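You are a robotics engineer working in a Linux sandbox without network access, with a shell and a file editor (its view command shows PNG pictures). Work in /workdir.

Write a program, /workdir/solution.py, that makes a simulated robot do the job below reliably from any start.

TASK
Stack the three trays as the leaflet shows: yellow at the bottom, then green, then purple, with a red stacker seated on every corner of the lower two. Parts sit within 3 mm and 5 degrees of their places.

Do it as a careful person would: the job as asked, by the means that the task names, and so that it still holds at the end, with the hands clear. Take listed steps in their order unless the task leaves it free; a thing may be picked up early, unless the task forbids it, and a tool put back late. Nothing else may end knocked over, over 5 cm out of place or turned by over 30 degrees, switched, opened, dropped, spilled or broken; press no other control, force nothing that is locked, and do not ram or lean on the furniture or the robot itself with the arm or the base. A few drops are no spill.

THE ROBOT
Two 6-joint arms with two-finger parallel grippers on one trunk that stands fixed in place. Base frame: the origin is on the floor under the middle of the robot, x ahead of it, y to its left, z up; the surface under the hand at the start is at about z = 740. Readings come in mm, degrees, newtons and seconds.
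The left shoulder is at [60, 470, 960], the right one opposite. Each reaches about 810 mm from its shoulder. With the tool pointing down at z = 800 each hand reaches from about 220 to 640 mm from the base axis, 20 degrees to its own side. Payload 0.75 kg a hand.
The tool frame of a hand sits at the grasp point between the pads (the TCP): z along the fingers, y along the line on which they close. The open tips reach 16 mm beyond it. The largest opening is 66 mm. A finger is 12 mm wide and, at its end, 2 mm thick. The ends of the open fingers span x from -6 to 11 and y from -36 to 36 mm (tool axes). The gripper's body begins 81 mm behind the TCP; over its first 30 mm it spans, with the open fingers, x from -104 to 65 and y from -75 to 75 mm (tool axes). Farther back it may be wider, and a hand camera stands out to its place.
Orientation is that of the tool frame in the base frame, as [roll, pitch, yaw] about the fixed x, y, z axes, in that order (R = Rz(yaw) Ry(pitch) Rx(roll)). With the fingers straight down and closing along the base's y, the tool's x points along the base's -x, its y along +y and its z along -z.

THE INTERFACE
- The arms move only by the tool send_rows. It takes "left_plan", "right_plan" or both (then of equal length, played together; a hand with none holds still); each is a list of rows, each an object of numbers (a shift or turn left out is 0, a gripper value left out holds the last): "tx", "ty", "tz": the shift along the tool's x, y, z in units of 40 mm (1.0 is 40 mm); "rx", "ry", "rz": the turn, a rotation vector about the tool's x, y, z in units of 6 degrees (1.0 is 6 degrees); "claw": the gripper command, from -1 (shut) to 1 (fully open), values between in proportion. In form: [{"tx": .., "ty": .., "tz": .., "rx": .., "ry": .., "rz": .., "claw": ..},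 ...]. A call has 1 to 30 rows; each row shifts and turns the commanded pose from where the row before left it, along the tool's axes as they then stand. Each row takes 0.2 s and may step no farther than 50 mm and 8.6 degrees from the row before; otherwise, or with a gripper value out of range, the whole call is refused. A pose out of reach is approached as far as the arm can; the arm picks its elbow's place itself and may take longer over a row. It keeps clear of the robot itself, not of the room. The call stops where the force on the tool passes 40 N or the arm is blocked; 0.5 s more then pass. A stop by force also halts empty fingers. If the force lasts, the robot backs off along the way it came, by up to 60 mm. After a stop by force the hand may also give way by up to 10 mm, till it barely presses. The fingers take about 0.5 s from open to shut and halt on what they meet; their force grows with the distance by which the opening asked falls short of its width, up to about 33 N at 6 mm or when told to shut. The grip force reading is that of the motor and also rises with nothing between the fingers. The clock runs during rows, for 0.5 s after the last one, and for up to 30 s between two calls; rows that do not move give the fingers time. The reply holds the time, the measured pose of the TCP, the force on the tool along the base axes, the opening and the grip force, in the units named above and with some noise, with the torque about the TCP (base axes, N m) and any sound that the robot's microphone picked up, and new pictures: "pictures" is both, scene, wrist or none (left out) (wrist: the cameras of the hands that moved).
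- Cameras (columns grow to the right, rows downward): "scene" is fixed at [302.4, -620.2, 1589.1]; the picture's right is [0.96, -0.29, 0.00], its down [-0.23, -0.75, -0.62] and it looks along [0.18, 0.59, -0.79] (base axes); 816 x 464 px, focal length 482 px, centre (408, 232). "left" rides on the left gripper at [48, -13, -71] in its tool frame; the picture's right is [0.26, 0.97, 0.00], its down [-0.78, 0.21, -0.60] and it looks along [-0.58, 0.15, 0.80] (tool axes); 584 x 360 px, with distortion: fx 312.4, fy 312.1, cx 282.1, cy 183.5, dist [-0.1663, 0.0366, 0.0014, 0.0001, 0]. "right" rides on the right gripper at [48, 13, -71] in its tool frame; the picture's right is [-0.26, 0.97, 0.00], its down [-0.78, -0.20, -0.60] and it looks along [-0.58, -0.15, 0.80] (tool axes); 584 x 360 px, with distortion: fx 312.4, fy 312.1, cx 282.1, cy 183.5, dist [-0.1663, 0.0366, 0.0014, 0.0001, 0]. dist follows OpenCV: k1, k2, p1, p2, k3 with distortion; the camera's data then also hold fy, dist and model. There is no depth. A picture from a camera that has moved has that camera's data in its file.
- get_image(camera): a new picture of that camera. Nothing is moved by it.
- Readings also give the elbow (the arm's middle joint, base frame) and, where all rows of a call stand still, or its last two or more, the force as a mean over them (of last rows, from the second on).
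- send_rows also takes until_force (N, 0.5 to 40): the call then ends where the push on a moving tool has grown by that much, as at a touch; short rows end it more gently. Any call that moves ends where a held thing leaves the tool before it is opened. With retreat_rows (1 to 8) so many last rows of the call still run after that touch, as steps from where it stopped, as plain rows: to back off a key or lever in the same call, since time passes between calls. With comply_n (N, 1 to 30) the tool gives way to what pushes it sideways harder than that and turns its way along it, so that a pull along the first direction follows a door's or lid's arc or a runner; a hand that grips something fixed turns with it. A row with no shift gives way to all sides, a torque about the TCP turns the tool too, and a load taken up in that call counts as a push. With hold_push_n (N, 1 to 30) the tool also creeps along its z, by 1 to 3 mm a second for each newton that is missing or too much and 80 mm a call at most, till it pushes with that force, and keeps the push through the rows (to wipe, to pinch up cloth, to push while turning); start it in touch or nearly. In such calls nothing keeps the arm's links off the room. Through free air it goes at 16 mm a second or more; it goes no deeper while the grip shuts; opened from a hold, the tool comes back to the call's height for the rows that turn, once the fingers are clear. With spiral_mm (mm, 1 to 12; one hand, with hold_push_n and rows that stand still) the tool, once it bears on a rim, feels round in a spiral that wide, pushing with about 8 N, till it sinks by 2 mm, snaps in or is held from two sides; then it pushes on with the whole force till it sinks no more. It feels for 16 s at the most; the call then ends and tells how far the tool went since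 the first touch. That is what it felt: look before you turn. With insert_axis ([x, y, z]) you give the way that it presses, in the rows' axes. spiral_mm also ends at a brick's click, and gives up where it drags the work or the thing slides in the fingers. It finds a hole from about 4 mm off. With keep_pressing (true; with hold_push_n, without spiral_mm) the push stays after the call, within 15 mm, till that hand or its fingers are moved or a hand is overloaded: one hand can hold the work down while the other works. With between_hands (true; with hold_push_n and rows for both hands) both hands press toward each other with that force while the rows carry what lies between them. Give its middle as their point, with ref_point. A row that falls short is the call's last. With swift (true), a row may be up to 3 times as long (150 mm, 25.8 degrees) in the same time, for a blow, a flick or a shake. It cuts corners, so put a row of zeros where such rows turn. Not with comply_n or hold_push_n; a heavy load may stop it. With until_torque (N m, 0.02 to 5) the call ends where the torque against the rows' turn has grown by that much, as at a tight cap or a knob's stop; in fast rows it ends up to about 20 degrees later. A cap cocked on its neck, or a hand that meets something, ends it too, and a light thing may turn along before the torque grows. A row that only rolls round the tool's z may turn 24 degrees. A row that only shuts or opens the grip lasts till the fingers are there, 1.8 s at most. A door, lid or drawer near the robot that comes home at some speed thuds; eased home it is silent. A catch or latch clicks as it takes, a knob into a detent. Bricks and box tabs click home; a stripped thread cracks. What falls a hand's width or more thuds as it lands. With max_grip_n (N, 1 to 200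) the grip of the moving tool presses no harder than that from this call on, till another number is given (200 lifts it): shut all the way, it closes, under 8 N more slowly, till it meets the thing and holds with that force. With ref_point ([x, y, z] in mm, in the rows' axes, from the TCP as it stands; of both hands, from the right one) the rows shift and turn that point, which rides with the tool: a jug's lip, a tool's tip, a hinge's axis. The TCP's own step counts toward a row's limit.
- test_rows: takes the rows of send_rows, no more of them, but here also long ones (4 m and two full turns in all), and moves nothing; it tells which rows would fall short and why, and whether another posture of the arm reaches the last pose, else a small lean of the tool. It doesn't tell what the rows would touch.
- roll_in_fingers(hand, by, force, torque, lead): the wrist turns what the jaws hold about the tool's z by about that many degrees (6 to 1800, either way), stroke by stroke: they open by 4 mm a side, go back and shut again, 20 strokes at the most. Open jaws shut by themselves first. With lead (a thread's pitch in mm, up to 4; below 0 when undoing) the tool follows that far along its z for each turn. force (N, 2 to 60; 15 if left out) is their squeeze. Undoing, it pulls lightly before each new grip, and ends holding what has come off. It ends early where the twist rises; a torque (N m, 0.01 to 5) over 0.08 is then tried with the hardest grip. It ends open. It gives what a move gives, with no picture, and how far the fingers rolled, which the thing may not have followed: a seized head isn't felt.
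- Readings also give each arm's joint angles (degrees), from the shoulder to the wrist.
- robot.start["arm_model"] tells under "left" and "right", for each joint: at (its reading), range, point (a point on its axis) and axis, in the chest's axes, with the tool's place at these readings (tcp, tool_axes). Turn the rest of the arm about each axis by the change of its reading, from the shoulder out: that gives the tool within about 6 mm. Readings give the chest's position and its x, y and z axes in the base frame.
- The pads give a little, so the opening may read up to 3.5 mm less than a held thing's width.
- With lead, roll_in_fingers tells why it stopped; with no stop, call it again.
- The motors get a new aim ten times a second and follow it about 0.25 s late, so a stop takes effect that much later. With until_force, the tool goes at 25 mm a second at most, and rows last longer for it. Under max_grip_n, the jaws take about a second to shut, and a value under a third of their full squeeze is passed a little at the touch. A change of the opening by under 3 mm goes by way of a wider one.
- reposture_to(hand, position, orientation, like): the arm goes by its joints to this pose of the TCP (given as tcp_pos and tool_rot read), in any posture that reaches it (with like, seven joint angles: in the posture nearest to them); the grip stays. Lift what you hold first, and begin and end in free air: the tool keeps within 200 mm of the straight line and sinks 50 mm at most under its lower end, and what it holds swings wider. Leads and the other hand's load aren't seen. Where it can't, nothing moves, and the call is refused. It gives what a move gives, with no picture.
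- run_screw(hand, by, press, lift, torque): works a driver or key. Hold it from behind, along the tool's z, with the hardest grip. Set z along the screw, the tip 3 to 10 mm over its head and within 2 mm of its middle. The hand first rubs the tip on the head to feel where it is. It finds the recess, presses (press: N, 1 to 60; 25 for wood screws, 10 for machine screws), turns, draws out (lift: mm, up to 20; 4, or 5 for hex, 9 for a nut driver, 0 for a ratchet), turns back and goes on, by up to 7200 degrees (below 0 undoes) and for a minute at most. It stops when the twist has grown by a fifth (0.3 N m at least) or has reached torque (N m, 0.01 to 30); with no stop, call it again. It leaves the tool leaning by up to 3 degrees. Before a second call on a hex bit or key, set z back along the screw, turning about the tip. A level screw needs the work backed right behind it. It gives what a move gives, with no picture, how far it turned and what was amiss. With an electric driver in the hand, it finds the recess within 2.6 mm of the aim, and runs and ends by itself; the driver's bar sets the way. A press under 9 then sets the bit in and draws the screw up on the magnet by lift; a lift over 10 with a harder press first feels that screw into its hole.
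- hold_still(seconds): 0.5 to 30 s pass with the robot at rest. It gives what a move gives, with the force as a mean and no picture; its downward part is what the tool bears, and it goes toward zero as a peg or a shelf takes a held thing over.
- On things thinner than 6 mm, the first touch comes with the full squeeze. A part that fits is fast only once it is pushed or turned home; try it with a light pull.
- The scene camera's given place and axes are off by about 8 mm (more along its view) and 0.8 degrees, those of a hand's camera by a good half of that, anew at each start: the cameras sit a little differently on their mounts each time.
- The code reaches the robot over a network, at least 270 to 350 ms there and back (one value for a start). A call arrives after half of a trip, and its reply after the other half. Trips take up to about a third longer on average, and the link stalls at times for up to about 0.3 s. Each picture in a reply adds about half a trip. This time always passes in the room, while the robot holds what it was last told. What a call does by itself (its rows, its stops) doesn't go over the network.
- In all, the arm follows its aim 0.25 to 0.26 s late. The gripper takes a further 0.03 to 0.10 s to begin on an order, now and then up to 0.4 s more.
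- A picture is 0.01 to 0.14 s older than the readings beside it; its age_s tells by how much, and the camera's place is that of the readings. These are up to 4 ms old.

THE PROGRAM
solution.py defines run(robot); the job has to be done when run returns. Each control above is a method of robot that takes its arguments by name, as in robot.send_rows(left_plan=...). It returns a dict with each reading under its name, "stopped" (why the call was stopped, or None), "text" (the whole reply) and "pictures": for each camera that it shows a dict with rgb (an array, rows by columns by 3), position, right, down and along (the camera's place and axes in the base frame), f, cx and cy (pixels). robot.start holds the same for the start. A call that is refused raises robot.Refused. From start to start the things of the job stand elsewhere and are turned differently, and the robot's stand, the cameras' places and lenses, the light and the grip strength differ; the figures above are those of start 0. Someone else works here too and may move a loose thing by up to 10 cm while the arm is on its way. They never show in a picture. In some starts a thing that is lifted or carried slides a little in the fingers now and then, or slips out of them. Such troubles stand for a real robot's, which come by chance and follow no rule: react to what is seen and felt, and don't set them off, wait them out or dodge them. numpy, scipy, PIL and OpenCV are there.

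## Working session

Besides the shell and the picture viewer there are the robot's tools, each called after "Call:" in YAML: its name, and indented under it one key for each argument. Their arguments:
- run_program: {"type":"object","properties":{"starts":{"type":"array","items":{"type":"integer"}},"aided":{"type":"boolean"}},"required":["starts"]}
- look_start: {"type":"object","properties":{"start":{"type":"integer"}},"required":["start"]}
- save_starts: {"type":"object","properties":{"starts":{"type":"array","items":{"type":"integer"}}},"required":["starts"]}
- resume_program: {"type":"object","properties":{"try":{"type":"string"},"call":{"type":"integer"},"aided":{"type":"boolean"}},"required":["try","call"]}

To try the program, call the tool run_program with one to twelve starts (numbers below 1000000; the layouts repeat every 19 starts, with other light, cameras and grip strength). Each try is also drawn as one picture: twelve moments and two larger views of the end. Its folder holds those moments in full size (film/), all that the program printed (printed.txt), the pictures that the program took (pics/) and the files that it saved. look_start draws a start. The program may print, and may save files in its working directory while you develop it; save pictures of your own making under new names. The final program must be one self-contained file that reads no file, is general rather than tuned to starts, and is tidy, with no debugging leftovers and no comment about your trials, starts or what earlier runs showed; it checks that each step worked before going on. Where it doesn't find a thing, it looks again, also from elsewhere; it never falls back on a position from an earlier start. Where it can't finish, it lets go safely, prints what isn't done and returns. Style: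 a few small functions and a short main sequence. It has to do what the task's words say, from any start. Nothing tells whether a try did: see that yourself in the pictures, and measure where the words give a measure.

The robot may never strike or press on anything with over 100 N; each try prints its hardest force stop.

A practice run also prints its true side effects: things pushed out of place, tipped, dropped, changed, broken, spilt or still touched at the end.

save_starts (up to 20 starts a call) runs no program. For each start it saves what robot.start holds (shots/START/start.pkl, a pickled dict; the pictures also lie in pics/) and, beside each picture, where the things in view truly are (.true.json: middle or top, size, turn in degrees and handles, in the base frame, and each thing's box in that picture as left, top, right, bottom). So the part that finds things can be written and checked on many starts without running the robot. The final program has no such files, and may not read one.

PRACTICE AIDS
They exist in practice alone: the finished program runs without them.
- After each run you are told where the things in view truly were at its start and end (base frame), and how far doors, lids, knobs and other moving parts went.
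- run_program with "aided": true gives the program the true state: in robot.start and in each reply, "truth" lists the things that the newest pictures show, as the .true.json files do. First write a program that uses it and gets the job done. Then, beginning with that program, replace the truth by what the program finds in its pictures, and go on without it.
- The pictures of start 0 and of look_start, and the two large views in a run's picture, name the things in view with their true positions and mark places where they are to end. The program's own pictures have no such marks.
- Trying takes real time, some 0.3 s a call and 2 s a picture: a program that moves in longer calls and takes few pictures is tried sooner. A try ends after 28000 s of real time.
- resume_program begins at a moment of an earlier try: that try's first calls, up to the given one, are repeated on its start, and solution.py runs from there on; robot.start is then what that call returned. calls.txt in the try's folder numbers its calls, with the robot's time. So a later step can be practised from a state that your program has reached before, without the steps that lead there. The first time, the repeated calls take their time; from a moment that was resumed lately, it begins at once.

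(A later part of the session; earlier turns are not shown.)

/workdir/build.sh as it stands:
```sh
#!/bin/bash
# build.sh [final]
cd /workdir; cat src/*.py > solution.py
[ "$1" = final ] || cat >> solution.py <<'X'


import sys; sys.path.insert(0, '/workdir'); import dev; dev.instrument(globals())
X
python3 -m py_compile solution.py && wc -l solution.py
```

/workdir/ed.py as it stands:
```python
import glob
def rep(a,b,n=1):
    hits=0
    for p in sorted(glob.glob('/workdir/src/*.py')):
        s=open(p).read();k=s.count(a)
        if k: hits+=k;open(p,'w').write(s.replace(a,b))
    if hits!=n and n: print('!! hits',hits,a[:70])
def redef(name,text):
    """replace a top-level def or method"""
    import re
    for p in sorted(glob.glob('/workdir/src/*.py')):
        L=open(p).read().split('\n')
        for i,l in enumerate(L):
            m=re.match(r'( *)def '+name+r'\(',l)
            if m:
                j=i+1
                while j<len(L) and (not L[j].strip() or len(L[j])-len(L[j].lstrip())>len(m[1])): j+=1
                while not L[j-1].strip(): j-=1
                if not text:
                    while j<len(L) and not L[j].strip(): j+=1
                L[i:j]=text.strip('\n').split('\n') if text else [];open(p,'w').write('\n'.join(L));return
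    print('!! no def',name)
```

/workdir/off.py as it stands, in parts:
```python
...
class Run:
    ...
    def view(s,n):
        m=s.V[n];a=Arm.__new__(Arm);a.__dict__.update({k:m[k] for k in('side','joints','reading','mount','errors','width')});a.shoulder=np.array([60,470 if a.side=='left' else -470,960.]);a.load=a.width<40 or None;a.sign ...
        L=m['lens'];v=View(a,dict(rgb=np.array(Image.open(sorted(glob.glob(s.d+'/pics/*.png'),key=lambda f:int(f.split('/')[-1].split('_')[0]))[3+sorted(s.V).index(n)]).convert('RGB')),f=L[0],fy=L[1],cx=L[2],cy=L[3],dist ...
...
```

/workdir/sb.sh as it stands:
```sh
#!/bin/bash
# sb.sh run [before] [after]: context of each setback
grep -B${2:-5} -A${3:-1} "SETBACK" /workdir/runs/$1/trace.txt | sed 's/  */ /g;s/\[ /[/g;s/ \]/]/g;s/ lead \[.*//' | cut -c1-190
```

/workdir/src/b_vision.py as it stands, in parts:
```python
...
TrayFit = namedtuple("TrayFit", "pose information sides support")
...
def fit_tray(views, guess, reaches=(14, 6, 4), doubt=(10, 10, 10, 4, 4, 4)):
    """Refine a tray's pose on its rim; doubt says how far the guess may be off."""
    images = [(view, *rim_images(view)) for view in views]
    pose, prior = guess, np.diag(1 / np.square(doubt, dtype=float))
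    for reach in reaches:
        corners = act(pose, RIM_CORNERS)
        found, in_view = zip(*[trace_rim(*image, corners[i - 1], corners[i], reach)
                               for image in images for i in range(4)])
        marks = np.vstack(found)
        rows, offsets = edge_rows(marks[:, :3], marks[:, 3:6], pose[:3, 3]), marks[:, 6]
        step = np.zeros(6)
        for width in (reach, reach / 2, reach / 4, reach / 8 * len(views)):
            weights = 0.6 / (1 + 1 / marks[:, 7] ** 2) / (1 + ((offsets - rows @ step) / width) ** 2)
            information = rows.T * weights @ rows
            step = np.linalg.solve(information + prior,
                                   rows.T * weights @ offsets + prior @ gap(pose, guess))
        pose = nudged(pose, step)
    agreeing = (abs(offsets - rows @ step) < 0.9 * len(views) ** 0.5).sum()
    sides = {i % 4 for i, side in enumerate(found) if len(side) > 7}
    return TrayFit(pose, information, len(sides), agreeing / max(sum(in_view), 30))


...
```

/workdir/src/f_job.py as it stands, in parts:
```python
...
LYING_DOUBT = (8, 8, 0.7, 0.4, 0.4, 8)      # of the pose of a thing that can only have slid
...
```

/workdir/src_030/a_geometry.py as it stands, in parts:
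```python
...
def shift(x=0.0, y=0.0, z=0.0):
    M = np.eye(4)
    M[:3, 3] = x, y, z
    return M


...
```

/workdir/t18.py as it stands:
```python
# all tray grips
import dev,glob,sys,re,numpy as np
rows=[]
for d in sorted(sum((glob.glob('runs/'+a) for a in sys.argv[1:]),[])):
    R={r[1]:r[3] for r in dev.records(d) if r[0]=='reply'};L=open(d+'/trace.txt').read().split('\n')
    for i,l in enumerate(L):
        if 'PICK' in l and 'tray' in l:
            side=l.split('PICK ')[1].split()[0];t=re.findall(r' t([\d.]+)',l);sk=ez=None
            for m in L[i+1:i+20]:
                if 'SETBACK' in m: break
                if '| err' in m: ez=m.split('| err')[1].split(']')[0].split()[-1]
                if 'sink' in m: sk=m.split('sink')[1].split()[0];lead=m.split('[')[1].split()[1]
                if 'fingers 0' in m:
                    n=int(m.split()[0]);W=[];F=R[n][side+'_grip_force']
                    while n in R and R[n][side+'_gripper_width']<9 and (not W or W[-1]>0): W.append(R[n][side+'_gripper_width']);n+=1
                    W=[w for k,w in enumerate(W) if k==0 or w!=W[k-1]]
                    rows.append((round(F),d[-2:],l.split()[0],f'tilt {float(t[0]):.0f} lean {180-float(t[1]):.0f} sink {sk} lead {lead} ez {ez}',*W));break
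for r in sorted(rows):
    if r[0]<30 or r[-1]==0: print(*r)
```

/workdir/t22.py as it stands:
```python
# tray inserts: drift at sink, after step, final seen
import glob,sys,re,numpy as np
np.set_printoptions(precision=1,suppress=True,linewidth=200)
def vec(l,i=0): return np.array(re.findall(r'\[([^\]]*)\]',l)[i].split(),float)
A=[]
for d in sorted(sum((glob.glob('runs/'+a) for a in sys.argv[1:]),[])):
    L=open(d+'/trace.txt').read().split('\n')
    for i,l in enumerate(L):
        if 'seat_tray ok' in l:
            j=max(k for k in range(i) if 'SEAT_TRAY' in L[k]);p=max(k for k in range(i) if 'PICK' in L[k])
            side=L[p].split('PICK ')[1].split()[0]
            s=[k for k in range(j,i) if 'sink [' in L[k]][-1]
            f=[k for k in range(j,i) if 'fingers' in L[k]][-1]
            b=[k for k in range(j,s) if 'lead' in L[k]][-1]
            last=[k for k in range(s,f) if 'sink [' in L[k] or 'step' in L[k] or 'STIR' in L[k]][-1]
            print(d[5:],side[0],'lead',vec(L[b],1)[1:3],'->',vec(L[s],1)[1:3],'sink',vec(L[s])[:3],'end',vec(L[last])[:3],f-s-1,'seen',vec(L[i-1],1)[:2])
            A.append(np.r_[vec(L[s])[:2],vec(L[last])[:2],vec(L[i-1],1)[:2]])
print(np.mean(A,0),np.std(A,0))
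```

Call:
run_program:
  starts: [213,220,223,224,225,222]
  aided: true

```text
start 213: the program ran to its end; ended at 913 s after 473 calls; force stops 0; side effects: none; picture: runs/033_start213/film.png
truly, at the start (base frame, mm): egg tray middle [524.0, -35.0, 755.0], turned 164.0 degrees; pea soup tray middle [570.0, 268.0, 765.0], turned -91.0 degrees; berry puree tray middle [394.0, 270.0, 765.0], turned -91.0 degrees; corner stacker middle [460.0, -197.0, 767.0], turned -152.0 degrees; corner stacker middle [411.0, -352.0, 776.0], turned -20.0 degrees; corner stacker middle [317.0, -412.0, 761.0], turned 98.0 degrees; corner stacker middle [497.0, -278.0, 776.0], turned -175.0 degrees; corner stacker middle [525.0, -407.0, 776.0], turned 94.0 degrees; corner stacker middle [590.0, -178.0, 760.0], turned 161.0 degrees; corner stacker middle [595.0, -333.0, 776.0], turned -176.0 degrees; corner stacker middle [571.0, -500.0, 757.0], turned 137.0 degrees; green mat middle [548.0, -18.0, 742.0], turned -89.0 degrees; tray board middle [482.0, 269.0, 747.0], turned -91.0 degrees; stacker board middle [521.0, -335.0, 747.0], turned -86.0 degrees
truly, at the end (base frame, mm): egg tray middle [503.0, 3.0, 755.0], turned 92.0 degrees; pea soup tray middle [502.0, 3.0, 799.0], turned -87.0 degrees; berry puree tray middle [503.0, 3.0, 843.0], turned 92.0 degrees; corner stacker middle [570.0, -101.0, 821.0], turned 93.0 degrees; corner stacker middle [560.0, 113.0, 821.0], turned -178.0 degrees; corner stacker middle [445.0, -107.0, 777.0], turned 3.0 degrees; corner stacker middle [561.0, 113.0, 777.0], turned -178.0 degrees; corner stacker middle [444.0, -107.0, 821.0], turned 3.0 degrees; corner stacker middle [436.0, 108.0, 777.0], turned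 -87.0 degrees; corner stacker middle [435.0, 108.0, 821.0], turned -88.0 degrees; tray board middle [482.0, 269.0, 747.0], turned -91.0 degrees; stacker board middle [521.0, -335.0, 747.0], turned -86.0 degrees; green mat middle [548.0, -18.0, 742.0], turned -89.0 degrees
Setback: stopped in row 9 (right hand): the held thing left the tool; the commanded pose is now the measured one
The trays are stacked.
t 913.2 calls 473

start 220: the program ran to its end; ended at 817 s after 423 calls; force stops 0; side effects: none; picture: runs/033_start220/film.png
truly, at the start (base frame, mm): egg tray middle [568.0, -58.0, 755.0], turned -163.0 degrees; pea soup tray middle [607.0, 281.0, 765.0], turned -88.0 degrees; berry puree tray middle [431.0, 276.0, 765.0], turned -88.0 degrees; corner stacker middle [409.0, -235.0, 757.0], turned -73.0 degrees; corner stacker middle [393.0, -357.0, 761.0], turned -151.0 degrees; corner stacker middle [506.0, -401.0, 776.0], turned -172.0 degrees; corner stacker middle [571.0, -255.0, 776.0], turned 128.0 degrees; corner stacker middle [549.0, -491.0, 761.0], turned -99.0 degrees; corner stacker middle [664.0, -209.0, 776.0], turned -109.0 degrees; corner stacker middle [605.0, -354.0, 776.0], turned -75.0 degrees; corner stacker middle [682.0, -368.0, 776.0], turned 19.0 degrees; stacker board middle [566.0, -312.0, 747.0], turned -86.0 degrees; green mat middle [586.0, -35.0, 742.0], turned -90.0 degrees; tray board middle [519.0, 279.0, 747.0], turned -88.0 degrees
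truly, at the end (base frame, mm): egg tray middle [537.0, -15.0, 755.0], turned -90.0 degrees; pea soup tray middle [537.0, -15.0, 799.0], turned -90.0 degrees; berry puree tray middle [538.0, -16.0, 843.0], turned -90.0 degrees; corner stacker middle [475.0, 92.0, 821.0], turned -90.0 degrees; corner stacker middle [600.0, -123.0, 821.0], turned 90.0 degrees; corner stacker middle [599.0, -123.0, 777.0], turned 90.0 degrees; corner stacker middle [599.0, 93.0, 777.0], turned 180.0 degrees; corner stacker middle [475.0, -123.0, 821.0], turned 0.0 degrees; corner stacker middle [474.0, -123.0, 777.0], turned 0.0 degrees; corner stacker middle [474.0, 93.0, 777.0], turned -90.0 degrees; tray board middle [519.0, 279.0, 747.0], turned -88.0 degrees; stacker board middle [566.0, -312.0, 747.0], turned -86.0 degrees
Setback: stopped in row 1 (left hand): the held thing left the tool; the commanded pose is now the measured one
The trays are stacked.
t 816.4 calls 423

start 223: the program ran to its end; ended at 1794 s after 902 calls; force stops 0; side effects: none; picture: runs/033_start223/film.png
truly, at the start (base frame, mm): egg tray middle [559.0, -19.0, 755.0], turned -92.0 degrees; pea soup tray middle [563.0, 278.0, 765.0], turned -96.0 degrees; berry puree tray middle [388.0, 297.0, 765.0], turned -96.0 degrees; corner stacker middle [369.0, -151.0, 757.0], turned -54.0 degrees; corner stacker middle [376.0, -305.0, 776.0], turned 23.0 degrees; corner stacker middle [432.0, -408.0, 776.0], turned -54.0 degrees; corner stacker middle [491.0, -234.0, 776.0], turned 180.0 degrees; corner stacker middle [482.0, -462.0, 757.0], turned 114.0 degrees; corner stacker middle [655.0, -191.0, 757.0], turned 117.0 degrees; corner stacker middle [650.0, -258.0,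 757.0], turned -60.0 degrees; corner stacker middle [646.0, -373.0, 761.0], turned -34.0 degrees; stacker board middle [491.0, -306.0, 747.0], turned -90.0 degrees; green mat middle [559.0, -19.0, 742.0], turned -92.0 degrees; tray board middle [475.0, 287.0, 747.0], turned -96.0 degrees; stacking leaflet middle [783.0, -39.0, 873.0], turned -92.0 degrees
truly, at the end (base frame, mm): egg tray middle [505.0, -7.0, 755.0], turned -92.0 degrees; pea soup tray middle [504.0, -6.0, 799.0], turned 88.0 degrees; berry puree tray middle [505.0, -7.0, 843.0], turned 88.0 degrees; corner stacker middle [562.0, -116.0, 821.0], turned 88.0 degrees; corner stacker middle [438.0, -112.0, 777.0], turned -2.0 degrees; corner stacker middle [571.0, 99.0, 821.0], turned 178.0 degrees; corner stacker middle [446.0, 103.0, 821.0], turned -92.0 degrees; corner stacker middle [438.0, -112.0, 821.0], turned -2.0 degrees; corner stacker middle [447.0, 103.0, 777.0], turned -92.0 degrees; tray board middle [475.0, 287.0, 747.0], turned -96.0 degrees; stacker board middle [491.0, -306.0, 747.0], turned -90.0 degrees; green mat middle [559.0, -19.0, 742.0], turned -92.0 degrees
Setback: the yellow tray is not held fast
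Setback: stopped in row 8 (right hand): the held thing left the tool; the commanded pose is now the measured one
Setback: the yellow tray is not held fast
Setback: stopped in row 6 (left hand): the held thing left the tool; the commanded pose is now the measured one
Setback: stopped in row 8 (left hand): the held thing left the tool; the commanded pose is now the measured one
Setback: stopped in row 16 (left hand): the held thing left the tool; the commanded pose is now the measured one
Setback: stopped in row 30 (left hand): the held thing left the tool; the commanded pose is now the measured one
Setback: stopped in row 30 (left hand): the held thing left the tool; the commanded pose is now the measured one
The trays are stacked.
t 1793.4 calls 902

start 224: the program ran to its end; ended at 1076 s after 592 calls; force stops 0; side effects: none; picture: runs/033_start224/film.png
truly, at the start (base frame, mm): egg tray middle [552.0, -38.0, 755.0], turned -87.0 degrees; pea soup tray middle [561.0, 244.0, 765.0], turned -93.0 degrees; berry puree tray middle [396.0, 283.0, 765.0], turned -96.0 degrees; corner stacker middle [378.0, -315.0, 776.0], turned -74.0 degrees; corner stacker middle [349.0, -452.0, 757.0], turned -60.0 degrees; corner stacker middle [379.0, -495.0, 767.0], turned 142.0 degrees; corner stacker middle [448.0, -198.0, 757.0], turned -29.0 degrees; corner stacker middle [470.0, -509.0, 757.0], turned 152.0 degrees; corner stacker middle [643.0, -338.0, 757.0], turned 109.0 degrees; corner stacker middle [554.0, -366.0, 776.0], turned 46.0 degrees; corner stacker middle [677.0, -472.0, 757.0], turned -132.0 degrees; stacker board middle [491.0, -353.0, 747.0], turned -82.0 degrees; green mat middle [552.0, -38.0, 742.0], turned -87.0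 degrees; tray board middle [483.0, 274.0, 747.0], turned -96.0 degrees
truly, at the end (base frame, mm): egg tray middle [508.0, -23.0, 755.0], turned -87.0 degrees; pea soup tray middle [507.0, -24.0, 799.0], turned -87.0 degrees; berry puree tray middle [507.0, -24.0, 843.0], turned -87.0 degrees; corner stacker middle [577.0, -127.0, 777.0], turned 93.0 degrees; corner stacker middle [576.0, -127.0, 821.0], turned 93.0 degrees; corner stacker middle [452.0, -134.0, 777.0], turned 3.0 degrees; corner stacker middle [439.0, 81.0, 777.0], turned -87.0 degrees; corner stacker middle [451.0, -134.0, 821.0], turned 3.0 degrees; corner stacker middle [563.0, 87.0, 821.0], turned -177.0 degrees; corner stacker middle [564.0, 88.0, 777.0], turned -177.0 degrees; corner stacker middle [439.0, 80.0, 821.0], turned -87.0 degrees; tray board middle [483.0, 274.0, 747.0], turned -96.0 degrees; stacker board middle [491.0, -353.0, 747.0], turned -82.0 degrees; green mat middle [552.0, -38.0, 742.0], turned -87.0 degrees
Setback: the stacker does not go onto the rim
Setback: the stacker is not where it should be
The trays are stacked.
t 1076.0 calls 592

start 225: the program ran to its end; ended at 847 s after 447 calls; force stops 0; side effects: none; picture: runs/033_start225/film.png
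truly, at the start (base frame, mm): egg tray middle [550.0, 15.0, 755.0], turned -89.0 degrees; pea soup tray middle [612.0, 302.0, 765.0], turned -92.0 degrees; berry puree tray middle [436.0, 307.0, 765.0], turned -92.0 degrees; corner stacker middle [397.0, -109.0, 761.0], turned 51.0 degrees; corner stacker middle [478.0, -243.0, 776.0], turned 159.0 degrees; corner stacker middle [384.0, -356.0, 757.0], turned -74.0 degrees; corner stacker middle [578.0, -195.0, 776.0], turned -9.0 degrees; corner stacker middle [550.0, -340.0, 776.0], turned -49.0 degrees; corner stacker middle [678.0, -147.0, 757.0], turned -51.0 degrees; corner stacker middle [663.0, -273.0, 776.0], turned 22.0 degrees; corner stacker middle [624.0, -372.0, 776.0], turned -98.0 degrees; stacker board middle [563.0, -291.0, 747.0], turned -98.0 degrees; green mat middle [550.0, 15.0, 742.0], turned -89.0 degrees; tray board middle [524.0, 305.0, 747.0], turned -92.0 degrees
truly, at the end (base frame, mm): egg tray middle [507.0, 4.0, 755.0], turned -89.0 degrees; pea soup tray middle [507.0, 5.0, 799.0], turned -89.0 degrees; berry puree tray middle [508.0, 5.0, 843.0], turned -89.0 degrees; corner stacker middle [572.0, -102.0, 777.0], turned 91.0 degrees; corner stacker middle [447.0, -104.0, 821.0], turned 1.0 degrees; corner stacker middle [571.0, -101.0, 821.0], turned 91.0 degrees; corner stacker middle [447.0, -104.0, 777.0], turned 1.0 degrees; corner stacker middle [443.0, 111.0, 821.0], turned -89.0 degrees; corner stacker middle [443.0, 111.0, 777.0], turned -89.0 degrees; tray board middle [524.0, 305.0, 747.0], turned -92.0 degrees; stacker board middle [563.0, -291.0, 747.0], turned -99.0 degrees; green mat middle [550.0, 15.0, 742.0], turned -89.0 degrees
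Setback: the stacker does not show in the fingers
The trays are stacked.
t 846.8 calls 447

start 222: the program ran to its end; ended at 717 s after 394 calls; force stops 0; side effects: none; picture: runs/033_start222/film.png
truly, at the start (base frame, mm): egg tray middle [537.0, 54.0, 755.0], turned 87.0 degrees; pea soup tray middle [574.0, 370.0, 765.0], turned -90.0 degrees; berry puree tray middle [398.0, 370.0, 765.0], turned -90.0 degrees; corner stacker middle [415.0, -120.0, 776.0], turned 115.0 degrees; corner stacker middle [331.0, -203.0, 761.0], turned 101.0 degrees; corner stacker middle [423.0, -364.0, 767.0], turned -42.0 degrees; corner stacker middle [497.0, -132.0, 776.0], turned 177.0 degrees; corner stacker middle [446.0, -266.0, 776.0], turned -149.0 degrees; corner stacker middle [558.0, -153.0, 776.0], turned -90.0 degrees; corner stacker middle [550.0, -233.0, 776.0], turned -132.0 degrees; corner stacker middle [524.0, -362.0, 761.0], turned 91.0 degrees; stacker board middle [486.0, -225.0, 747.0], turned -90.0 degrees; green mat middle [509.0, 75.0, 742.0], turned -91.0 degrees; tray board middle [486.0, 370.0, 747.0], turned -90.0 degrees
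truly, at the end (base frame, mm): egg tray middle [487.0, 51.0, 755.0], turned 90.0 degrees; pea soup tray middle [486.0, 50.0, 799.0], turned -90.0 degrees; berry puree tray middle [486.0, 49.0, 843.0], turned -90.0 degrees; corner stacker middle [550.0, -56.0, 777.0], turned 91.0 degrees; corner stacker middle [549.0, -57.0, 821.0], turned 90.0 degrees; corner stacker middle [422.0, 158.0, 821.0], turned -90.0 degrees; corner stacker middle [425.0, -57.0, 777.0], turned 0.0 degrees; corner stacker middle [423.0, 157.0, 777.0], turned -90.0 degrees; corner stacker middle [424.0, -58.0, 821.0], turned 0.0 degrees; tray board middle [486.0, 370.0, 747.0], turned -90.0 degrees; stacker board middle [486.0, -226.0, 747.0], turned -90.0 degrees; green mat middle [509.0, 75.0, 742.0], turned -91.0 degrees
The trays are stacked.
t 716.5 calls 394
```

```bash
cd /workdir; cp -r src src_033; ./build.sh final; cp solution.py final_033.py; python3 t18.py '033*' | cut -c1-150; ./sb.sh 033_start225 6 0; grep -B42 "does not go onto" runs/033_start224/trace.txt | sed 's/  */ /g;s/\[ /[/g;s/ \]/]/g' | grep -v travel| cut -c1-170 | head -24; python3 t22.py '033*'
```

```text
1568 solution.py
18 23 169 tilt 2 lean 15 sink -0.2 lead -0.4 ez 0.3 2.9 5.2 5.3 5.5 5.9 3.6 2.9
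18 23 225 tilt 1 lean 16 sink -1.6 lead -0.1 ez -0.4 2.9 4.2 6.0 4.3 3.8
18 23 466 tilt 2 lean 10 sink 0.2 lead -0.2 ez 0.5 2.9 3.6 0.0
18 23 527 tilt 1 lean 7 sink 0.8 lead -0.5 ez -0.2 2.9 4.3 0.1
18 23 765 tilt 0 lean 8 sink 2.0 lead 0.7 ez -0.5 2.9 4.2 4.3 4.7 4.8 0.0
18 23 821 tilt 4 lean 4 sink 0.2 lead -0.2 ez 0.7 2.9 4.2 0.0
19 23 118 tilt 1 lean 16 sink -0.2 lead -0.6 ez 0.8 2.9 4.5 0.0
19 23 356 tilt 0 lean 8 sink 2.1 lead 0.5 ez -1.2 2.9 4.2 4.3 5.1 0.3
20 20 198 tilt 0 lean 16 sink 1.8 lead 0.1 ez -0.8 2.6 3.8 4.2 4.8 5.4 6.1 6.4 5.4
20 20 63 tilt 0 lean 40 sink 3.0 lead 0.3 ez -0.7 2.9 3.2 2.9
20 24 334 tilt 0 lean 16 sink 1.5 lead 0.3 ez 0.7 2.6 3.3 3.6 4.0 4.3 4.0 3.6 4.6 5.0
20 24 565 tilt 0 lean 16 sink 1.2 lead 0.5 ez 0.8 2.6 3.3 3.6 4.0 3.3
20 24 65 tilt 0 lean 8 sink 1.7 lead -0.1 ez 0.4 2.6 3.3 3.0
21 13 117 tilt 0 lean 8 sink 2.0 lead 0.4 ez 0.5 2.7 3.5 4.1 4.3 3.8 3.2
21 13 261 tilt 0 lean 8 sink 2.6 lead 0.6 ez -0.3 2.7 3.8 4.3 4.6 4.3 5.4 5.7 6.2 3.8
21 13 446 tilt 0 lean 8 sink 2.0 lead 0.6 ez -0.3 2.7 3.8 4.3 4.6 4.9 5.4 5.9 6.2 5.4 4.9
21 13 65 tilt 0 lean 8 sink 3.2 lead 0.3 ez 0.2 2.7 3.8 0.0
21 20 361 tilt 1 lean 24 sink 1.5 lead 0.4 ez 0.4 2.6 3.5 3.8 4.8 6.1 6.7 6.1 5.8 0.0
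24 25 202 tilt 0 lean 8 sink 1.1 lead 0.4 ez 1.7 2.6
24 25 420 tilt 0 lean 8 sink 1.7 lead 0.8 ez 1.3 2.6
24 25 65 tilt 0 lean 16 sink 2.0 lead -0. ez 1.7 2.6
25 22 197 tilt 1 lean 1 sink 0.5 lead -2.7 ez -0.9 2.8
25 22 370 tilt 0 lean 0 sink 0.5 lead 0.2 ez -0.4 2.5 2.8
25 22 66 tilt 1 lean 1 sink 0.6 lead -0.4 ez 0.2 2.8
 325 613.5 travel right [24 45 90 -41 -16 34] [-0.4 1. -1. -0. -0.4 -0.2]
 326 614.6 seen stacker [674.3 -148.4 761.] y19.5 t89.6 [-1.7 -1.8 -1.6 -0.3 -0.3 -0.3] sup 0.63 sc 26 | err [-3.7 -1.4 4.] y-51.0 t90
 327 616.4 line [-1. 0.8 -1.6 -0.1 -0. 0.3]
 328 618.1 line [-0.1 -0.1 -1.7 -0.1 -0.1 -0.1]
 329 619.8 fingers 0 39.9
 330 621.6 line [-1.5 -0.1 -3.1 0.2 0.1 -0.1]
 331 622.8 SETBACK the stacker does not show in the fingers
 331 622.8 grip None [0. 0. 0. 0. -0. 0.] ['0.30/-72', '0.44/-48', '0.42/-38'] 
 331 622.8 RECOVER
 336 628.9 line [0.1 0.8 -1. 0.1 -0.1 0.1]
 336 628.9 SET_DOWN
 337 634.6 travel right [66 50 67 -33 76 -62] [0.6 -0.1 -0.1 -0.2 0.2 0.1]
 338 635.6 SETBACK the stacker does not show in the fingers
 116 222.3 seen yellow tray [508. -22.6 764.4] y95.3 t1.0 [2.4 1.2 -0.7 0.4 -0.3 0.8] sides 2 sup 0.68 | err [-9.2 45.5 -0.6] y-85.0 t0
 117 224.3 line [1.3 -1. -1. -0.1 0. -0.2] lead [0.2 -0.5 -0.5 0.6 -0.3 0.2]
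 118 225.3 grip [583. -124. 790.7] y95.2 t1.2 [-0. 0.1 0.4 -0. 0.4 0.1] ['0.60/-21', '0.64/-6', '0.59/10'] | err [-4. -0. 0.7] y95.0 t1
 118 225.3 seen yellow tray [508. -22.6 764.3] y95.4 t1.0 [0. 0. -0.1 0. -0. 0.] sides 2 sup 0.86 | err [-9.1 45.5 -0.7] y-85.0 t0
 119 226.6 step [2.7 -0.1 1. 0.4 -0. -0.3] lead [0.3 -0.6 -0.1 0.3 -0.1 0.1]
 120 227.6 step [0.5 1.5 -0.8 0.3 0.3 -0.1] lead [0.1 -0.8 0.1 0.3 0. -0.2]
 121 228.7 step [0.7 1.5 -0.2 0.2 0.3 0.] lead [0.1 -0.9 0.3 0.3 0.1 -0.3]
 122 229.8 step [-1.7 0.9 -3.4 0.1 0.5 0.3] lead [0. -0.9 -0.2 0.1 0.3 0.2]
 123 230.8 step [-1.3 0.7 -0.7 0.5 0.5 0.4] lead [-0.1 -0.9 -0.1 0.2 -0. 0.1]
 124 232.0 step [-0.5 0.6 0.3 0.6 0.7 0.1] lead [-0.1 -1. 0.1 0.1 -0.2 -0.2]
 125 233.1 step [-1. 0. -2.6 0.5 0.4 0.4] lead [-0. -1. -0.3 -0.1 -0. 0.4]
 126 234.5 sink [0.3 0.8 12. 0.7 0.3 0.2] lead [-0. 0.3 0.1 -0.1 -0.1 0.1]
 127 237.6 STIR [1.5 1.5 12.2 1.1 0.4 0.2] 1.5
 128 240.6 STIR [-1.1 0.2 12.1 1. 1.2 0.4] 2.5
 129 242.0 sink [-0.9 0.6 11.7 1.4 1.3 0.4] lead [-0. 0.8 0.9 -1. -0.4 0.4]
 130 243.8 line [-2.7 -3.8 -12.7 -1.3 0.7 0.1] lead [-0. -3.4 0.1 0.1 0.7 0.3]
 132 246.2 grip [576.9 -175.6 809.4] y94.2 t4.8 [-0. -0.3 -0.8 -1.4 -4.7 -0.7] ['0.54/-18', '0.74/26', '0.69/44'] | err [-3.1 -0.6 1.4] y95.0 t5
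 132 246.2 seen yellow tray [506.6 -22.8 764.5] y94.4 t1.0 [1. 1. -0.7 0.4 -0.3 -0.2] sides 2 sup 0.63 | err [-7.5 46.3 -0.5] y-86.0 t0
 133 248.3 line [-1.5 1.8 0.9 0. 0.2 -0.3] lead [-0.1 0. -1.5 0.4 0.3 0.1]
 134 249.3 grip [577. -122.4 792.6] y93.7 t1.5 [-0.1 -0. 0.5 -0.1 0.6 0.2] ['0.51/-34', '0.60/12', '0.62/15'] | err [-4. 0.6 0.6] y95.0 t2
 134 249.3 seen yellow tray [506.5 -22.8 764.3] y94.4 t0.9 [-0.1 0. -0.1 0. -0. 0.] sides 2 sup 0.91 | err [-7.6 46.3 -0.7] y-86.0 t0
 135 250.6 step [-0.2 2.7 -0.7 0.7 -0.1 -0.3] lead [-0.2 -0.3 -0.9 0.1 0.2 -0.2]
 136 251.7 step [1.5 1.7 -1. 0.4 -0.6 -0.2] lead [-0.4 -0.5 -0.5 0.3 0.5 -0.1]
 137 252.7 step [0.3 0.5 -1.7 0.5 -0.1 0.] lead [-0.3 -0.7 -0.4 0. 0.4 0.]
033_start213 l lead [-0.  -0.9] -> [-0.  -0.8] sink [-1.5 -0.2  4.6] end [-1.3 -0.2  0. ] 1 seen [ 0.7 -0.9]
033_start213 l lead [-3.3 -0.6] -> [-0.3 -0.6] sink [-0.8  0.2  7.2] end [-0.6  0.4  1.1] 1 seen [-0.2 -0.3]
033_start220 l lead [-3.6 -0.4] -> [-0.7 -0.8] sink [-1.5  2.   1.9] end [-1.8  1.8 -0.5] 1 seen [0.  0.6]
033_start222 l lead [-0.8  0. ] -> [-0.6 -0.3] sink [-1.3  3.   0.1] end [-0.8  1.9 -0.2] 1 seen [0.9 0.8]
033_start222 l lead [-0.9 -0.6] -> [-0.7 -0.7] sink [-2.4  1.4  0.6] end [-2.3  1.1 -0. ] 1 seen [ 0.2 -1. ]
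033_start223 l lead [-0.5 -0.4] -> [-0.1 -0.3] sink [-1.1  0.1  4.7] end [-1. -0.  0.] 1 seen [ 1.1 -0.3]
033_start223 l lead [-3.2 -0.6] -> [-0.6 -0.9] sink [-0.4  0.9  2.5] end [-0.6  0.9 -0.3] 1 seen [ 1.1 -0.9]
033_start224 l lead [-3.4 -0.2] -> [-0.5 -0.9] sink [-2.6  2.5  2. ] end [-1.7  2.3 -0.3] 1 seen [-0.3  0.8]
033_start224 l lead [-3.8 -0.1] -> [-1.  -0.1] sink [-0.8  1.   0.3] end [-1.1  0.6 -0.7] 1 seen [-0.2 -1.3]
033_start225 l lead [-2.8 -1.7] -> [-0.3 -1.5] sink [0.1 0.7 8.2] end [0.2 0.8 2.4] 1 seen [-0.8 -0.3]
033_start225 l lead [-3.5 -0.1] -> [-1. -0.] sink [-0.6  1.  -0.1] end [-0.6  0.9 -0.1] 1 seen [0.7 0.4]
[-1.2  1.1 -1.1  1.   0.3 -0.2] [0.8 1.  0.7 0.7 0.6 0.7]
```

```bash
cd /workdir && cat show.py | head -40; grep -n "seen yellow" runs/033_start224/trace.txt | sed 's/  */ /g;s/\[ /[/g;s/ \]/]/g' | cut -c1-170 | head -16
```

```text
# show.py scale cols run n n ... [run n ...]: pictures with the fitted poses
exec(open('/workdir/off.py').read())
ims=[]
for a in sys.argv[3:]:
    if '_' in a: R=Run(a);continue
    n=int(a);ims.append(draw(R.view(n),[(s[2],s[5] if s[5] is not None else s[3]) for s in R.seen if s[1]==n],float(sys.argv[1])))
sheet(ims,int(sys.argv[2]))
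69: 67 141.1 seen yellow tray [548.7 -37.6 765.4] y93.3 t0.3 [0.3 -0.3 -0.1 0.1 -0. 0.2] sides 3 sup 0.98 | err [-3.3 0.4 0.4] y-87.0 t0
92: 90 176.2 seen yellow tray [505.5 -23.8 765.2] y94.6 t1.1 [-2.5 -2.8 0.2 0.1 1.1 0.6] sides 4 sup 1.00 | err [-3.6 1.2 0.2] y-86.0 t0
104: 100 198.7 seen yellow tray [503.9 -23.5 764.4] y94.7 t0.8 [-1.6 0.3 -0.8 0.3 -0.4 0.1] sides 3 sup 1.00 | err [-5.2 1.6 -0.6] y-86.0 t0
107: 102 201.8 seen yellow tray [504.3 -23.4 764.2] y94.6 t0.8 [0.4 0. -0.2 0. -0.1 -0.] sides 2 sup 1.00 | err [-4.8 1.6 -0.8] y-86.0 t0
122: 116 222.3 seen yellow tray [508. -22.6 764.4] y95.3 t1.0 [2.4 1.2 -0.7 0.4 -0.3 0.8] sides 2 sup 0.68 | err [-9.2 45.5 -0.6] y-85.0 t0
125: 118 225.3 seen yellow tray [508. -22.6 764.3] y95.4 t1.0 [0. 0. -0.1 0. -0. 0.] sides 2 sup 0.86 | err [-9.1 45.5 -0.7] y-85.0 t0
140: 132 246.2 seen yellow tray [506.6 -22.8 764.5] y94.4 t1.0 [1. 1. -0.7 0.4 -0.3 -0.2] sides 2 sup 0.63 | err [-7.5 46.3 -0.5] y-86.0 t0
143: 134 249.3 seen yellow tray [506.5 -22.8 764.3] y94.4 t0.9 [-0.1 0. -0.1 0. -0. 0.] sides 2 sup 0.91 | err [-7.6 46.3 -0.7] y-86.0 t0
154: 144 266.0 seen yellow tray [505.6 -22.9 764.4] y94.7 t0.9 [0. 0.9 -0.8 0.3 -0.4 0.1] sides 2 sup 0.69 | err [-8.6 46.1 -0.6] y-86.0 t0
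157: 146 269.1 seen yellow tray [505.9 -22.9 764.2] y94.7 t0.8 [0.3 0. -0.2 0. -0.1 0.] sides 2 sup 0.91 | err [-8.3 46.2 -0.8] y-86.0 t0
231: 204 378.9 seen yellow tray [508.6 -69.5 765.2] y94.3 t0.3 [-0. -0.4 -0.3 0. 0.2 0.3] sides 3 sup 0.98 | err [-3.4 0.5 0.2] y-86.0 t0
249: 221 407.3 seen yellow tray [506.7 -21.9 765.4] y94.1 t1.0 [-1.3 -0.9 0.4 0.1 1. 0.1] sides 4 sup 1.00 | err [-2.5 1.1 0.4] y-86.0 t0
261: 230 429.6 seen yellow tray [505. -21.6 764.6] y94.2 t0.9 [-1.6 0.4 -0.8 0.3 -0.2 0.2] sides 3 sup 1.00 | err [-4.1 1.5 -0.4] y-86.0 t0
264: 232 432.5 seen yellow tray [504.8 -21.8 764.6] y94.2 t0.9 [-0.3 -0.2 0. -0. -0. -0.] sides 2 sup 1.00 | err [-4.4 1.3 -0.4] y-86.0 t0
275: 243 446.3 seen yellow tray [504.4 -21.8 764.4] y93.8 t0.9 [-0.6 -0.2 -0.2 -0. -0.1 -0.4] sides 4 sup 1.00 | err [-4.7 1.3 -0.6] y-87.0 t0
310: 272 501.4 seen yellow tray [506.5 -21.7 764.9] y93.9 t0.8 [-0.2 0.3 -0.5 -0.1 -0.2 -0.2] sides 3 sup 0.99 | err [-2.7 1.3 -0.1] y-87.0 t0
```

```bash
cd /workdir && cat off.py; cat > t29.py <<'E'
# refit all tray sightings; report which sides were found
exec(open('/workdir/off.py').read())
import collections
C=collections.Counter()
for d in sorted(sum((glob.glob('runs/'+a) for a in sys.argv[1:]),[])):
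    for l in open(d+'/trace.txt'):
        m=re.search(r'seen \w+ tray.*sides (\d) sup ([\d.]+)',l)
        if m: C[m[1],round(float(m[2]),1)]+=1
print(sorted(C.items()))
E
sed -i 's/^import collections/import collections,re,glob/' t29.py; python3 t29.py '029*' '033*' '024*'; python3 show.py 1 2 033_start224 116 118
```

```text
# offline helpers: exec(open('off.py').read())
import glob,sys,time,pickle,dev
from PIL import Image
exec(''.join(open(f).read() for f in sorted(glob.glob('/workdir/src/*.py'))))
np.set_printoptions(precision=2,suppress=True,linewidth=200)
class Run:
    def __init__(s,d):
        s.d=glob.glob(f'/workdir/runs/{d}')[0];s.R=dev.records(s.d);s.gains={k:colour_balance(np.array(Image.open(sorted(glob.glob(f'{s.d}/pics/*{k}.png'))[0]).convert('RGB'))) for k in('left','right')};s.V={r[1]:r[2] for r in s.R if r[0]=='view'};s.seen=[r[1:] for r in s.R if r[0]=='seen'];s.reply={r[1]:r[3] for r in s.R if r[0]=='reply'}
    def view(s,n):
        m=s.V[n];a=Arm.__new__(Arm);a.__dict__.update({k:m[k] for k in('side','joints','reading','mount','errors','width')});a.shoulder=np.array([60,470 if a.side=='left' else -470,960.]);a.load=a.width<40 or None;a.sign=k=1 if a.side=='left' else -1;a.mirror=np.array([-k,1,1,-k,1,-k]);a.grip=np.eye(4);a.gains=s.gains[a.side]
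        L=m['lens'];v=View(a,dict(rgb=np.array(Image.open(sorted(glob.glob(s.d+'/pics/*.png'),key=lambda f:int(f.split('/')[-1].split('_')[0]))[3+sorted(s.V).index(n)]).convert('RGB')),f=L[0],fy=L[1],cx=L[2],cy=L[3],dist=L[4:]));v.n=n;return v
def draw(v,items,k=1.0,gain=1.3):
    im=cv2.resize(np.clip(v.rgb*float(gain),0,255).astype('u1'),None,fx=k,fy=k,interpolation=cv2.INTER_CUBIC)
    def dot(u,c): cv2.circle(im,tuple(np.clip(np.rint((u+.5)*k-.5),-9999,9999).astype(int).tolist()),1,c,-1)
    for name,P in items:
        if P is None: continue
        if 'tray' in name:
            C=act(P,RIM_CORNERS)
            for i in range(4):
                for u in v.project(np.linspace(C[i-1],C[i],30)): dot(u,(0,0,255))
        else:
            sh,sd=edge_kinds(v,P[None])
            for u,a,b in zip(v.project(act(P,EDGE_POINTS)),sh[0],sd[0]):
                if a: dot(u,(0,255,255) if b else (255,255,0))
    cv2.putText(im,str(v.n),(4,14),0,.5,(255,255,255),2);cv2.putText(im,str(v.n),(4,14),0,.5,(0,0,0),1);return im
def sheet(ims,cols,f='/workdir/v/a.png'):
    ims=list(ims)+[np.zeros_like(ims[0])]*(-len(ims)%cols);Image.fromarray(np.vstack([np.hstack(ims[i:i+cols]) for i in range(0,len(ims),cols)])).save(f)
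[(('1', 0.3), 2), (('1', 0.4), 1), (('1', 0.5), 2), (('1', 0.6), 3), (('1', 0.7), 3), (('1', 0.8), 5), (('1', 0.9), 5), (('1', 1.0), 10), (('2', 0.6), 2), (('2', 0.7), 6), (('2', 0.8), 10), (('2', 0.9), 63), (('2', 1.0), 232), (('3', 0.7), 3), (('3', 0.8), 4), (('3', 0.9), 31), (('3', 1.0), 241), (('4', 0.9), 38), (('4', 1.0), 288)]
```

View /workdir/v/a.png

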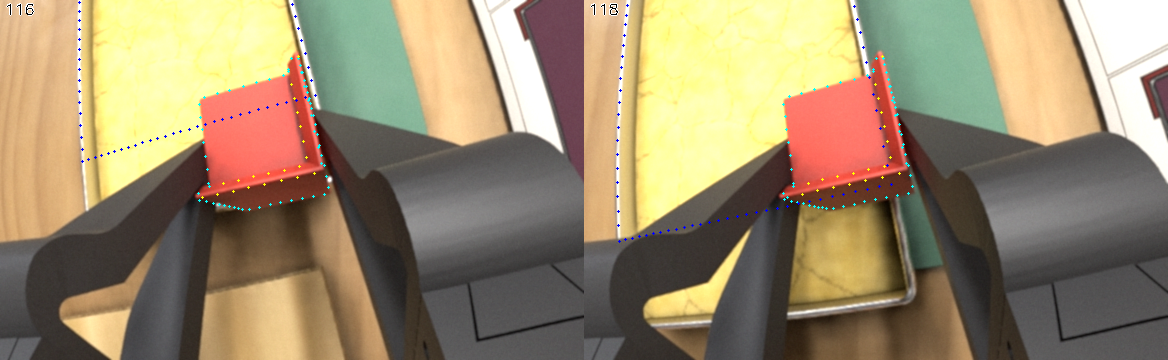

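```bash
cd /workdir && cat > t29.py <<'E'
# refit all tray sightings with LYING doubt; report sides/support, and how often a shifted guess would be accepted
exec(open('/workdir/off.py').read())
import collections,re,glob
C=collections.Counter();W=collections.Counter();rng=np.random.default_rng(0)
for d in sorted(sum((glob.glob('runs/'+a) for a in sys.argv[1:]),[])):
    R=Run(d[5:])
    for n,vn,name,guess,doubt,r in R.seen:
        if 'tray' in name and doubt is not None and tuple(doubt)==LYING_DOUBT:
            v=R.view(vn);f=fit_tray([v],guess,(12,5,4),doubt);C[f.sides,round(float(f.support),1)]+=1
            if f.sides<2 or f.support<.85: print(d,vn,name,f.sides,round(f.support,2))
            else:
                for k in range(2):
                    g=guess@(shift(rng.choice([-1,1])*rng.uniform(20,90),rng.uniform(-8,8)) if k else shift(rng.uniform(-8,8),rng.choice([-1,1])*rng.uniform(20,90)))
                    f=fit_tray([v],g,(12,5,4),doubt)
                    W[(f.sides,round(float(f.support),1)) if f.sides>1 and f.support>.55 else (0,0)]+=1
print(sorted(C.items()));print('wrong',sorted(W.items()))
E
time python3 t29.py '029*' '033*'
```

```text
runs/029_start112 210 green tray 2 0.81
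runs/029_start112 220 green tray 2 0.75
runs/029_start136 233 green tray 3 0.83
runs/033_start223 661 green tray 3 0.85
runs/033_start224 116 yellow tray 2 0.68
runs/033_start224 132 yellow tray 2 0.63
runs/033_start224 144 yellow tray 2 0.69
runs/033_start224 480 green tray 2 0.78
[((2, 0.6), 1), ((2, 0.7), 3), ((2, 0.8), 2), ((2, 0.9), 17), ((2, 1.0), 49), ((3, 0.8), 2), ((3, 0.9), 8), ((3, 1.0), 113), ((4, 0.9), 1), ((4, 1.0), 8)]
wrong [((0, 0), 299), ((2, 0.6), 30), ((2, 0.7), 35), ((2, 0.8), 11), ((2, 0.9), 6), ((2, 1.0), 1), ((3, 0.6), 3), ((3, 0.7), 1), ((3, 0.8), 4), ((3, 1.0), 1), ((4, 1.0), 1)]
real	0m27.569s
user	0m25.646s
sys	0m0.797s
```

```bash
cd /workdir && cat > e5.py <<'E'
from ed import *
rep('''    return TrayFit(pose, information, len(sides), agreeing / max(sum(in_view), 30))
''','''    parallel = sides in ({0, 2}, {1, 3})      # these fix the place no better than one side does
    return TrayFit(pose, information, len(sides) - parallel, agreeing / max(sum(in_view), 30))
''')
E
python3 e5.py; python3 t29.py '029*' '033*' '024*' '022*'
```

```text
runs/022_start20 216 green tray 2 0.78
runs/022_start35 319 green tray 1 0.42
runs/022_start35 526 green tray 3 0.8
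runs/022_start35 528 green tray 3 0.84
runs/024_start34 439 green tray 1 0.91
runs/024_start34 511 green tray 2 0.76
runs/024_start44 298 green tray 1 0.88
runs/024_start49 330 green tray 1 0.99
runs/024_start53 323 green tray 1 0.67
runs/029_start112 210 green tray 2 0.81
runs/029_start112 220 green tray 2 0.75
runs/029_start136 233 green tray 3 0.83
runs/029_start162 284 green tray 1 0.86
runs/029_start162 317 green tray 1 0.89
runs/033_start220 231 green tray 1 0.88
runs/033_start220 264 green tray 1 0.9
runs/033_start223 661 green tray 3 0.85
runs/033_start224 116 yellow tray 1 0.68
runs/033_start224 132 yellow tray 1 0.63
runs/033_start224 144 yellow tray 1 0.69
runs/033_start224 480 green tray 2 0.78
[((1, 0.4), 1), ((1, 0.6), 1), ((1, 0.7), 3), ((1, 0.9), 6), ((1, 1.0), 1), ((2, 0.7), 1), ((2, 0.8), 4), ((2, 0.9), 21), ((2, 1.0), 101), ((3, 0.8), 4), ((3, 0.9), 25), ((3, 1.0), 237), ((4, 0.9), 2), ((4, 1.0), 12)]
wrong [((0, 0), 745), ((2, 0.6), 2), ((2, 0.7), 10), ((2, 0.8), 10), ((2, 0.9), 3), ((2, 1.0), 1), ((3, 0.6), 1), ((3, 0.7), 9), ((3, 0.8), 7), ((3, 0.9), 3), ((3, 1.0), 4), ((4, 1.0), 1)]
```

```bash
cd /workdir && python3 show.py 0.8 3 024_start34 439 024_start44 298 024_start49 330 024_start53 323 029_start162 284 317 033_start220 231 264 033_start224 480
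```

```text
(no output)
```

View /workdir/v/a.png

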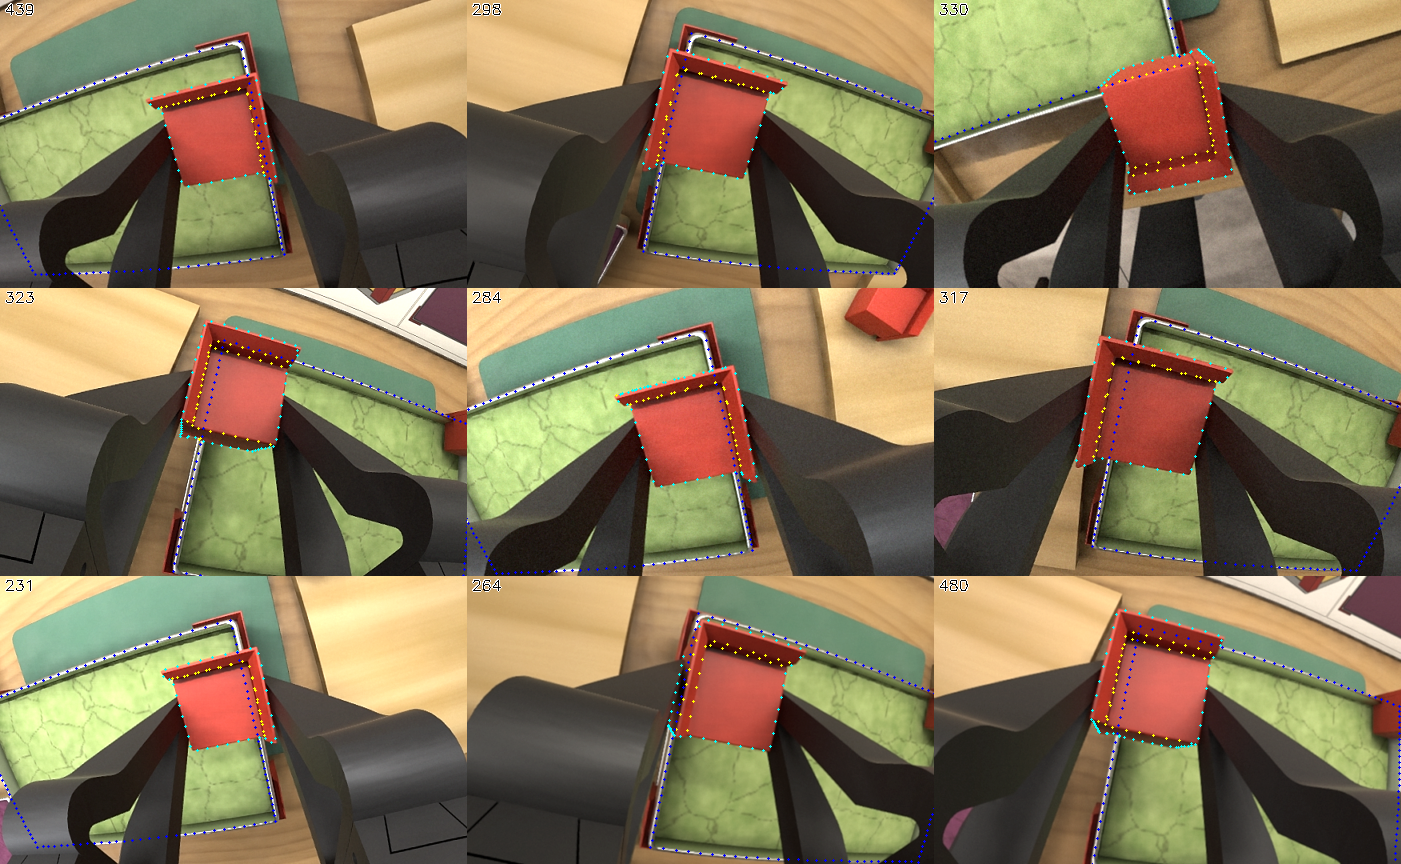

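```bash
cd /workdir && sed -i 's/if len(side) > 7}/if len(side) > 4}/' src/b_vision.py; python3 t29.py '029*' '033*' '024*' '022*' | grep -v "tray [23] "; for x in "024_start34 439" "024_start44 298" "024_start49 330" "024_start53 323"; do set -- $x; ./tr.sh $1 $2 $(($2+2)) | grep "seen"; done
```

```text
runs/022_start35 319 green tray 1 0.42
runs/024_start34 439 green tray 1 0.91
runs/024_start44 298 green tray 1 0.88
runs/024_start53 323 green tray 1 0.67
runs/029_start162 284 green tray 1 0.86
runs/029_start162 317 green tray 1 0.89
runs/033_start220 264 green tray 1 0.9
runs/033_start224 116 yellow tray 1 0.68
runs/033_start224 132 yellow tray 1 0.63
runs/033_start224 144 yellow tray 1 0.69
[((1, 0.4), 1), ((1, 0.6), 1), ((1, 0.7), 3), ((1, 0.9), 5), ((2, 0.7), 1), ((2, 0.8), 3), ((2, 0.9), 12), ((2, 1.0), 95), ((3, 0.8), 5), ((3, 0.9), 35), ((3, 1.0), 241), ((4, 0.9), 2), ((4, 1.0), 15)]
wrong [((0, 0), 751), ((2, 0.6), 2), ((2, 0.7), 7), ((2, 0.8), 6), ((2, 0.9), 5), ((2, 1.0), 1), ((3, 0.6), 6), ((3, 0.7), 6), ((3, 0.8), 8), ((3, 0.9), 3), ((3, 1.0), 4), ((4, 1.0), 1)]
439 seen green tray [500.9 -18.3 808.4] y92.0 t0.8 [-0.6 0.1 -0.4 0.2 -0.1 0.1] sides 2 sup 0.93 | err [-5.3 1.7 -0.6] y-89.0 t0
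441 seen green tray [500.4 -18.4 808.4] y91.9 t0.8 [-0.5 -0.1 0. -0. -0. -0.] sides 2 sup 0.92 | err [-5.7 1.6 -0.6] y-89.0 t0
298 seen green tray [505.6 -44.2 809.1] y-85.8 t0.1 [-1.8 -0.1 0.1 -0.1 0. 0.6] sides 2 sup 0.88 | err [5.6 -1.2 0.1] y-86.0 t0
300 seen green tray [505.7 -44.4 809.1] y-85.9 t0.1 [0.1 -0.2 0. 0. -0. -0.] sides 2 sup 0.91 | err [5.7 -1.4 0.1] y-86.0 t0
330 seen green tray None sides 1 sup 1.00 
332 seen green tray [534.7 -6.7 809.4] y90.3 t0.3 [-4.8 1.2 0.4 0.3 0.1 0.1] sides 3 sup 1.00 | err [-0.3 2.3 0.4] y-90.0 t0
323 seen green tray [500. -22.8 808.6] y91.5 t0.1 [-4. -2.3 -0. 0.1 0. -0.6] sides 2 sup 0.90 | err [-2. -0.8 -0.4] y-89.0 t0
325 seen green tray [500.1 -22.9 808.6] y91.5 t0.1 [0.1 -0.1 0. -0. -0. -0.] sides 2 sup 0.93 | err [-1.9 -0.9 -0.4] y-89.0 t0
```

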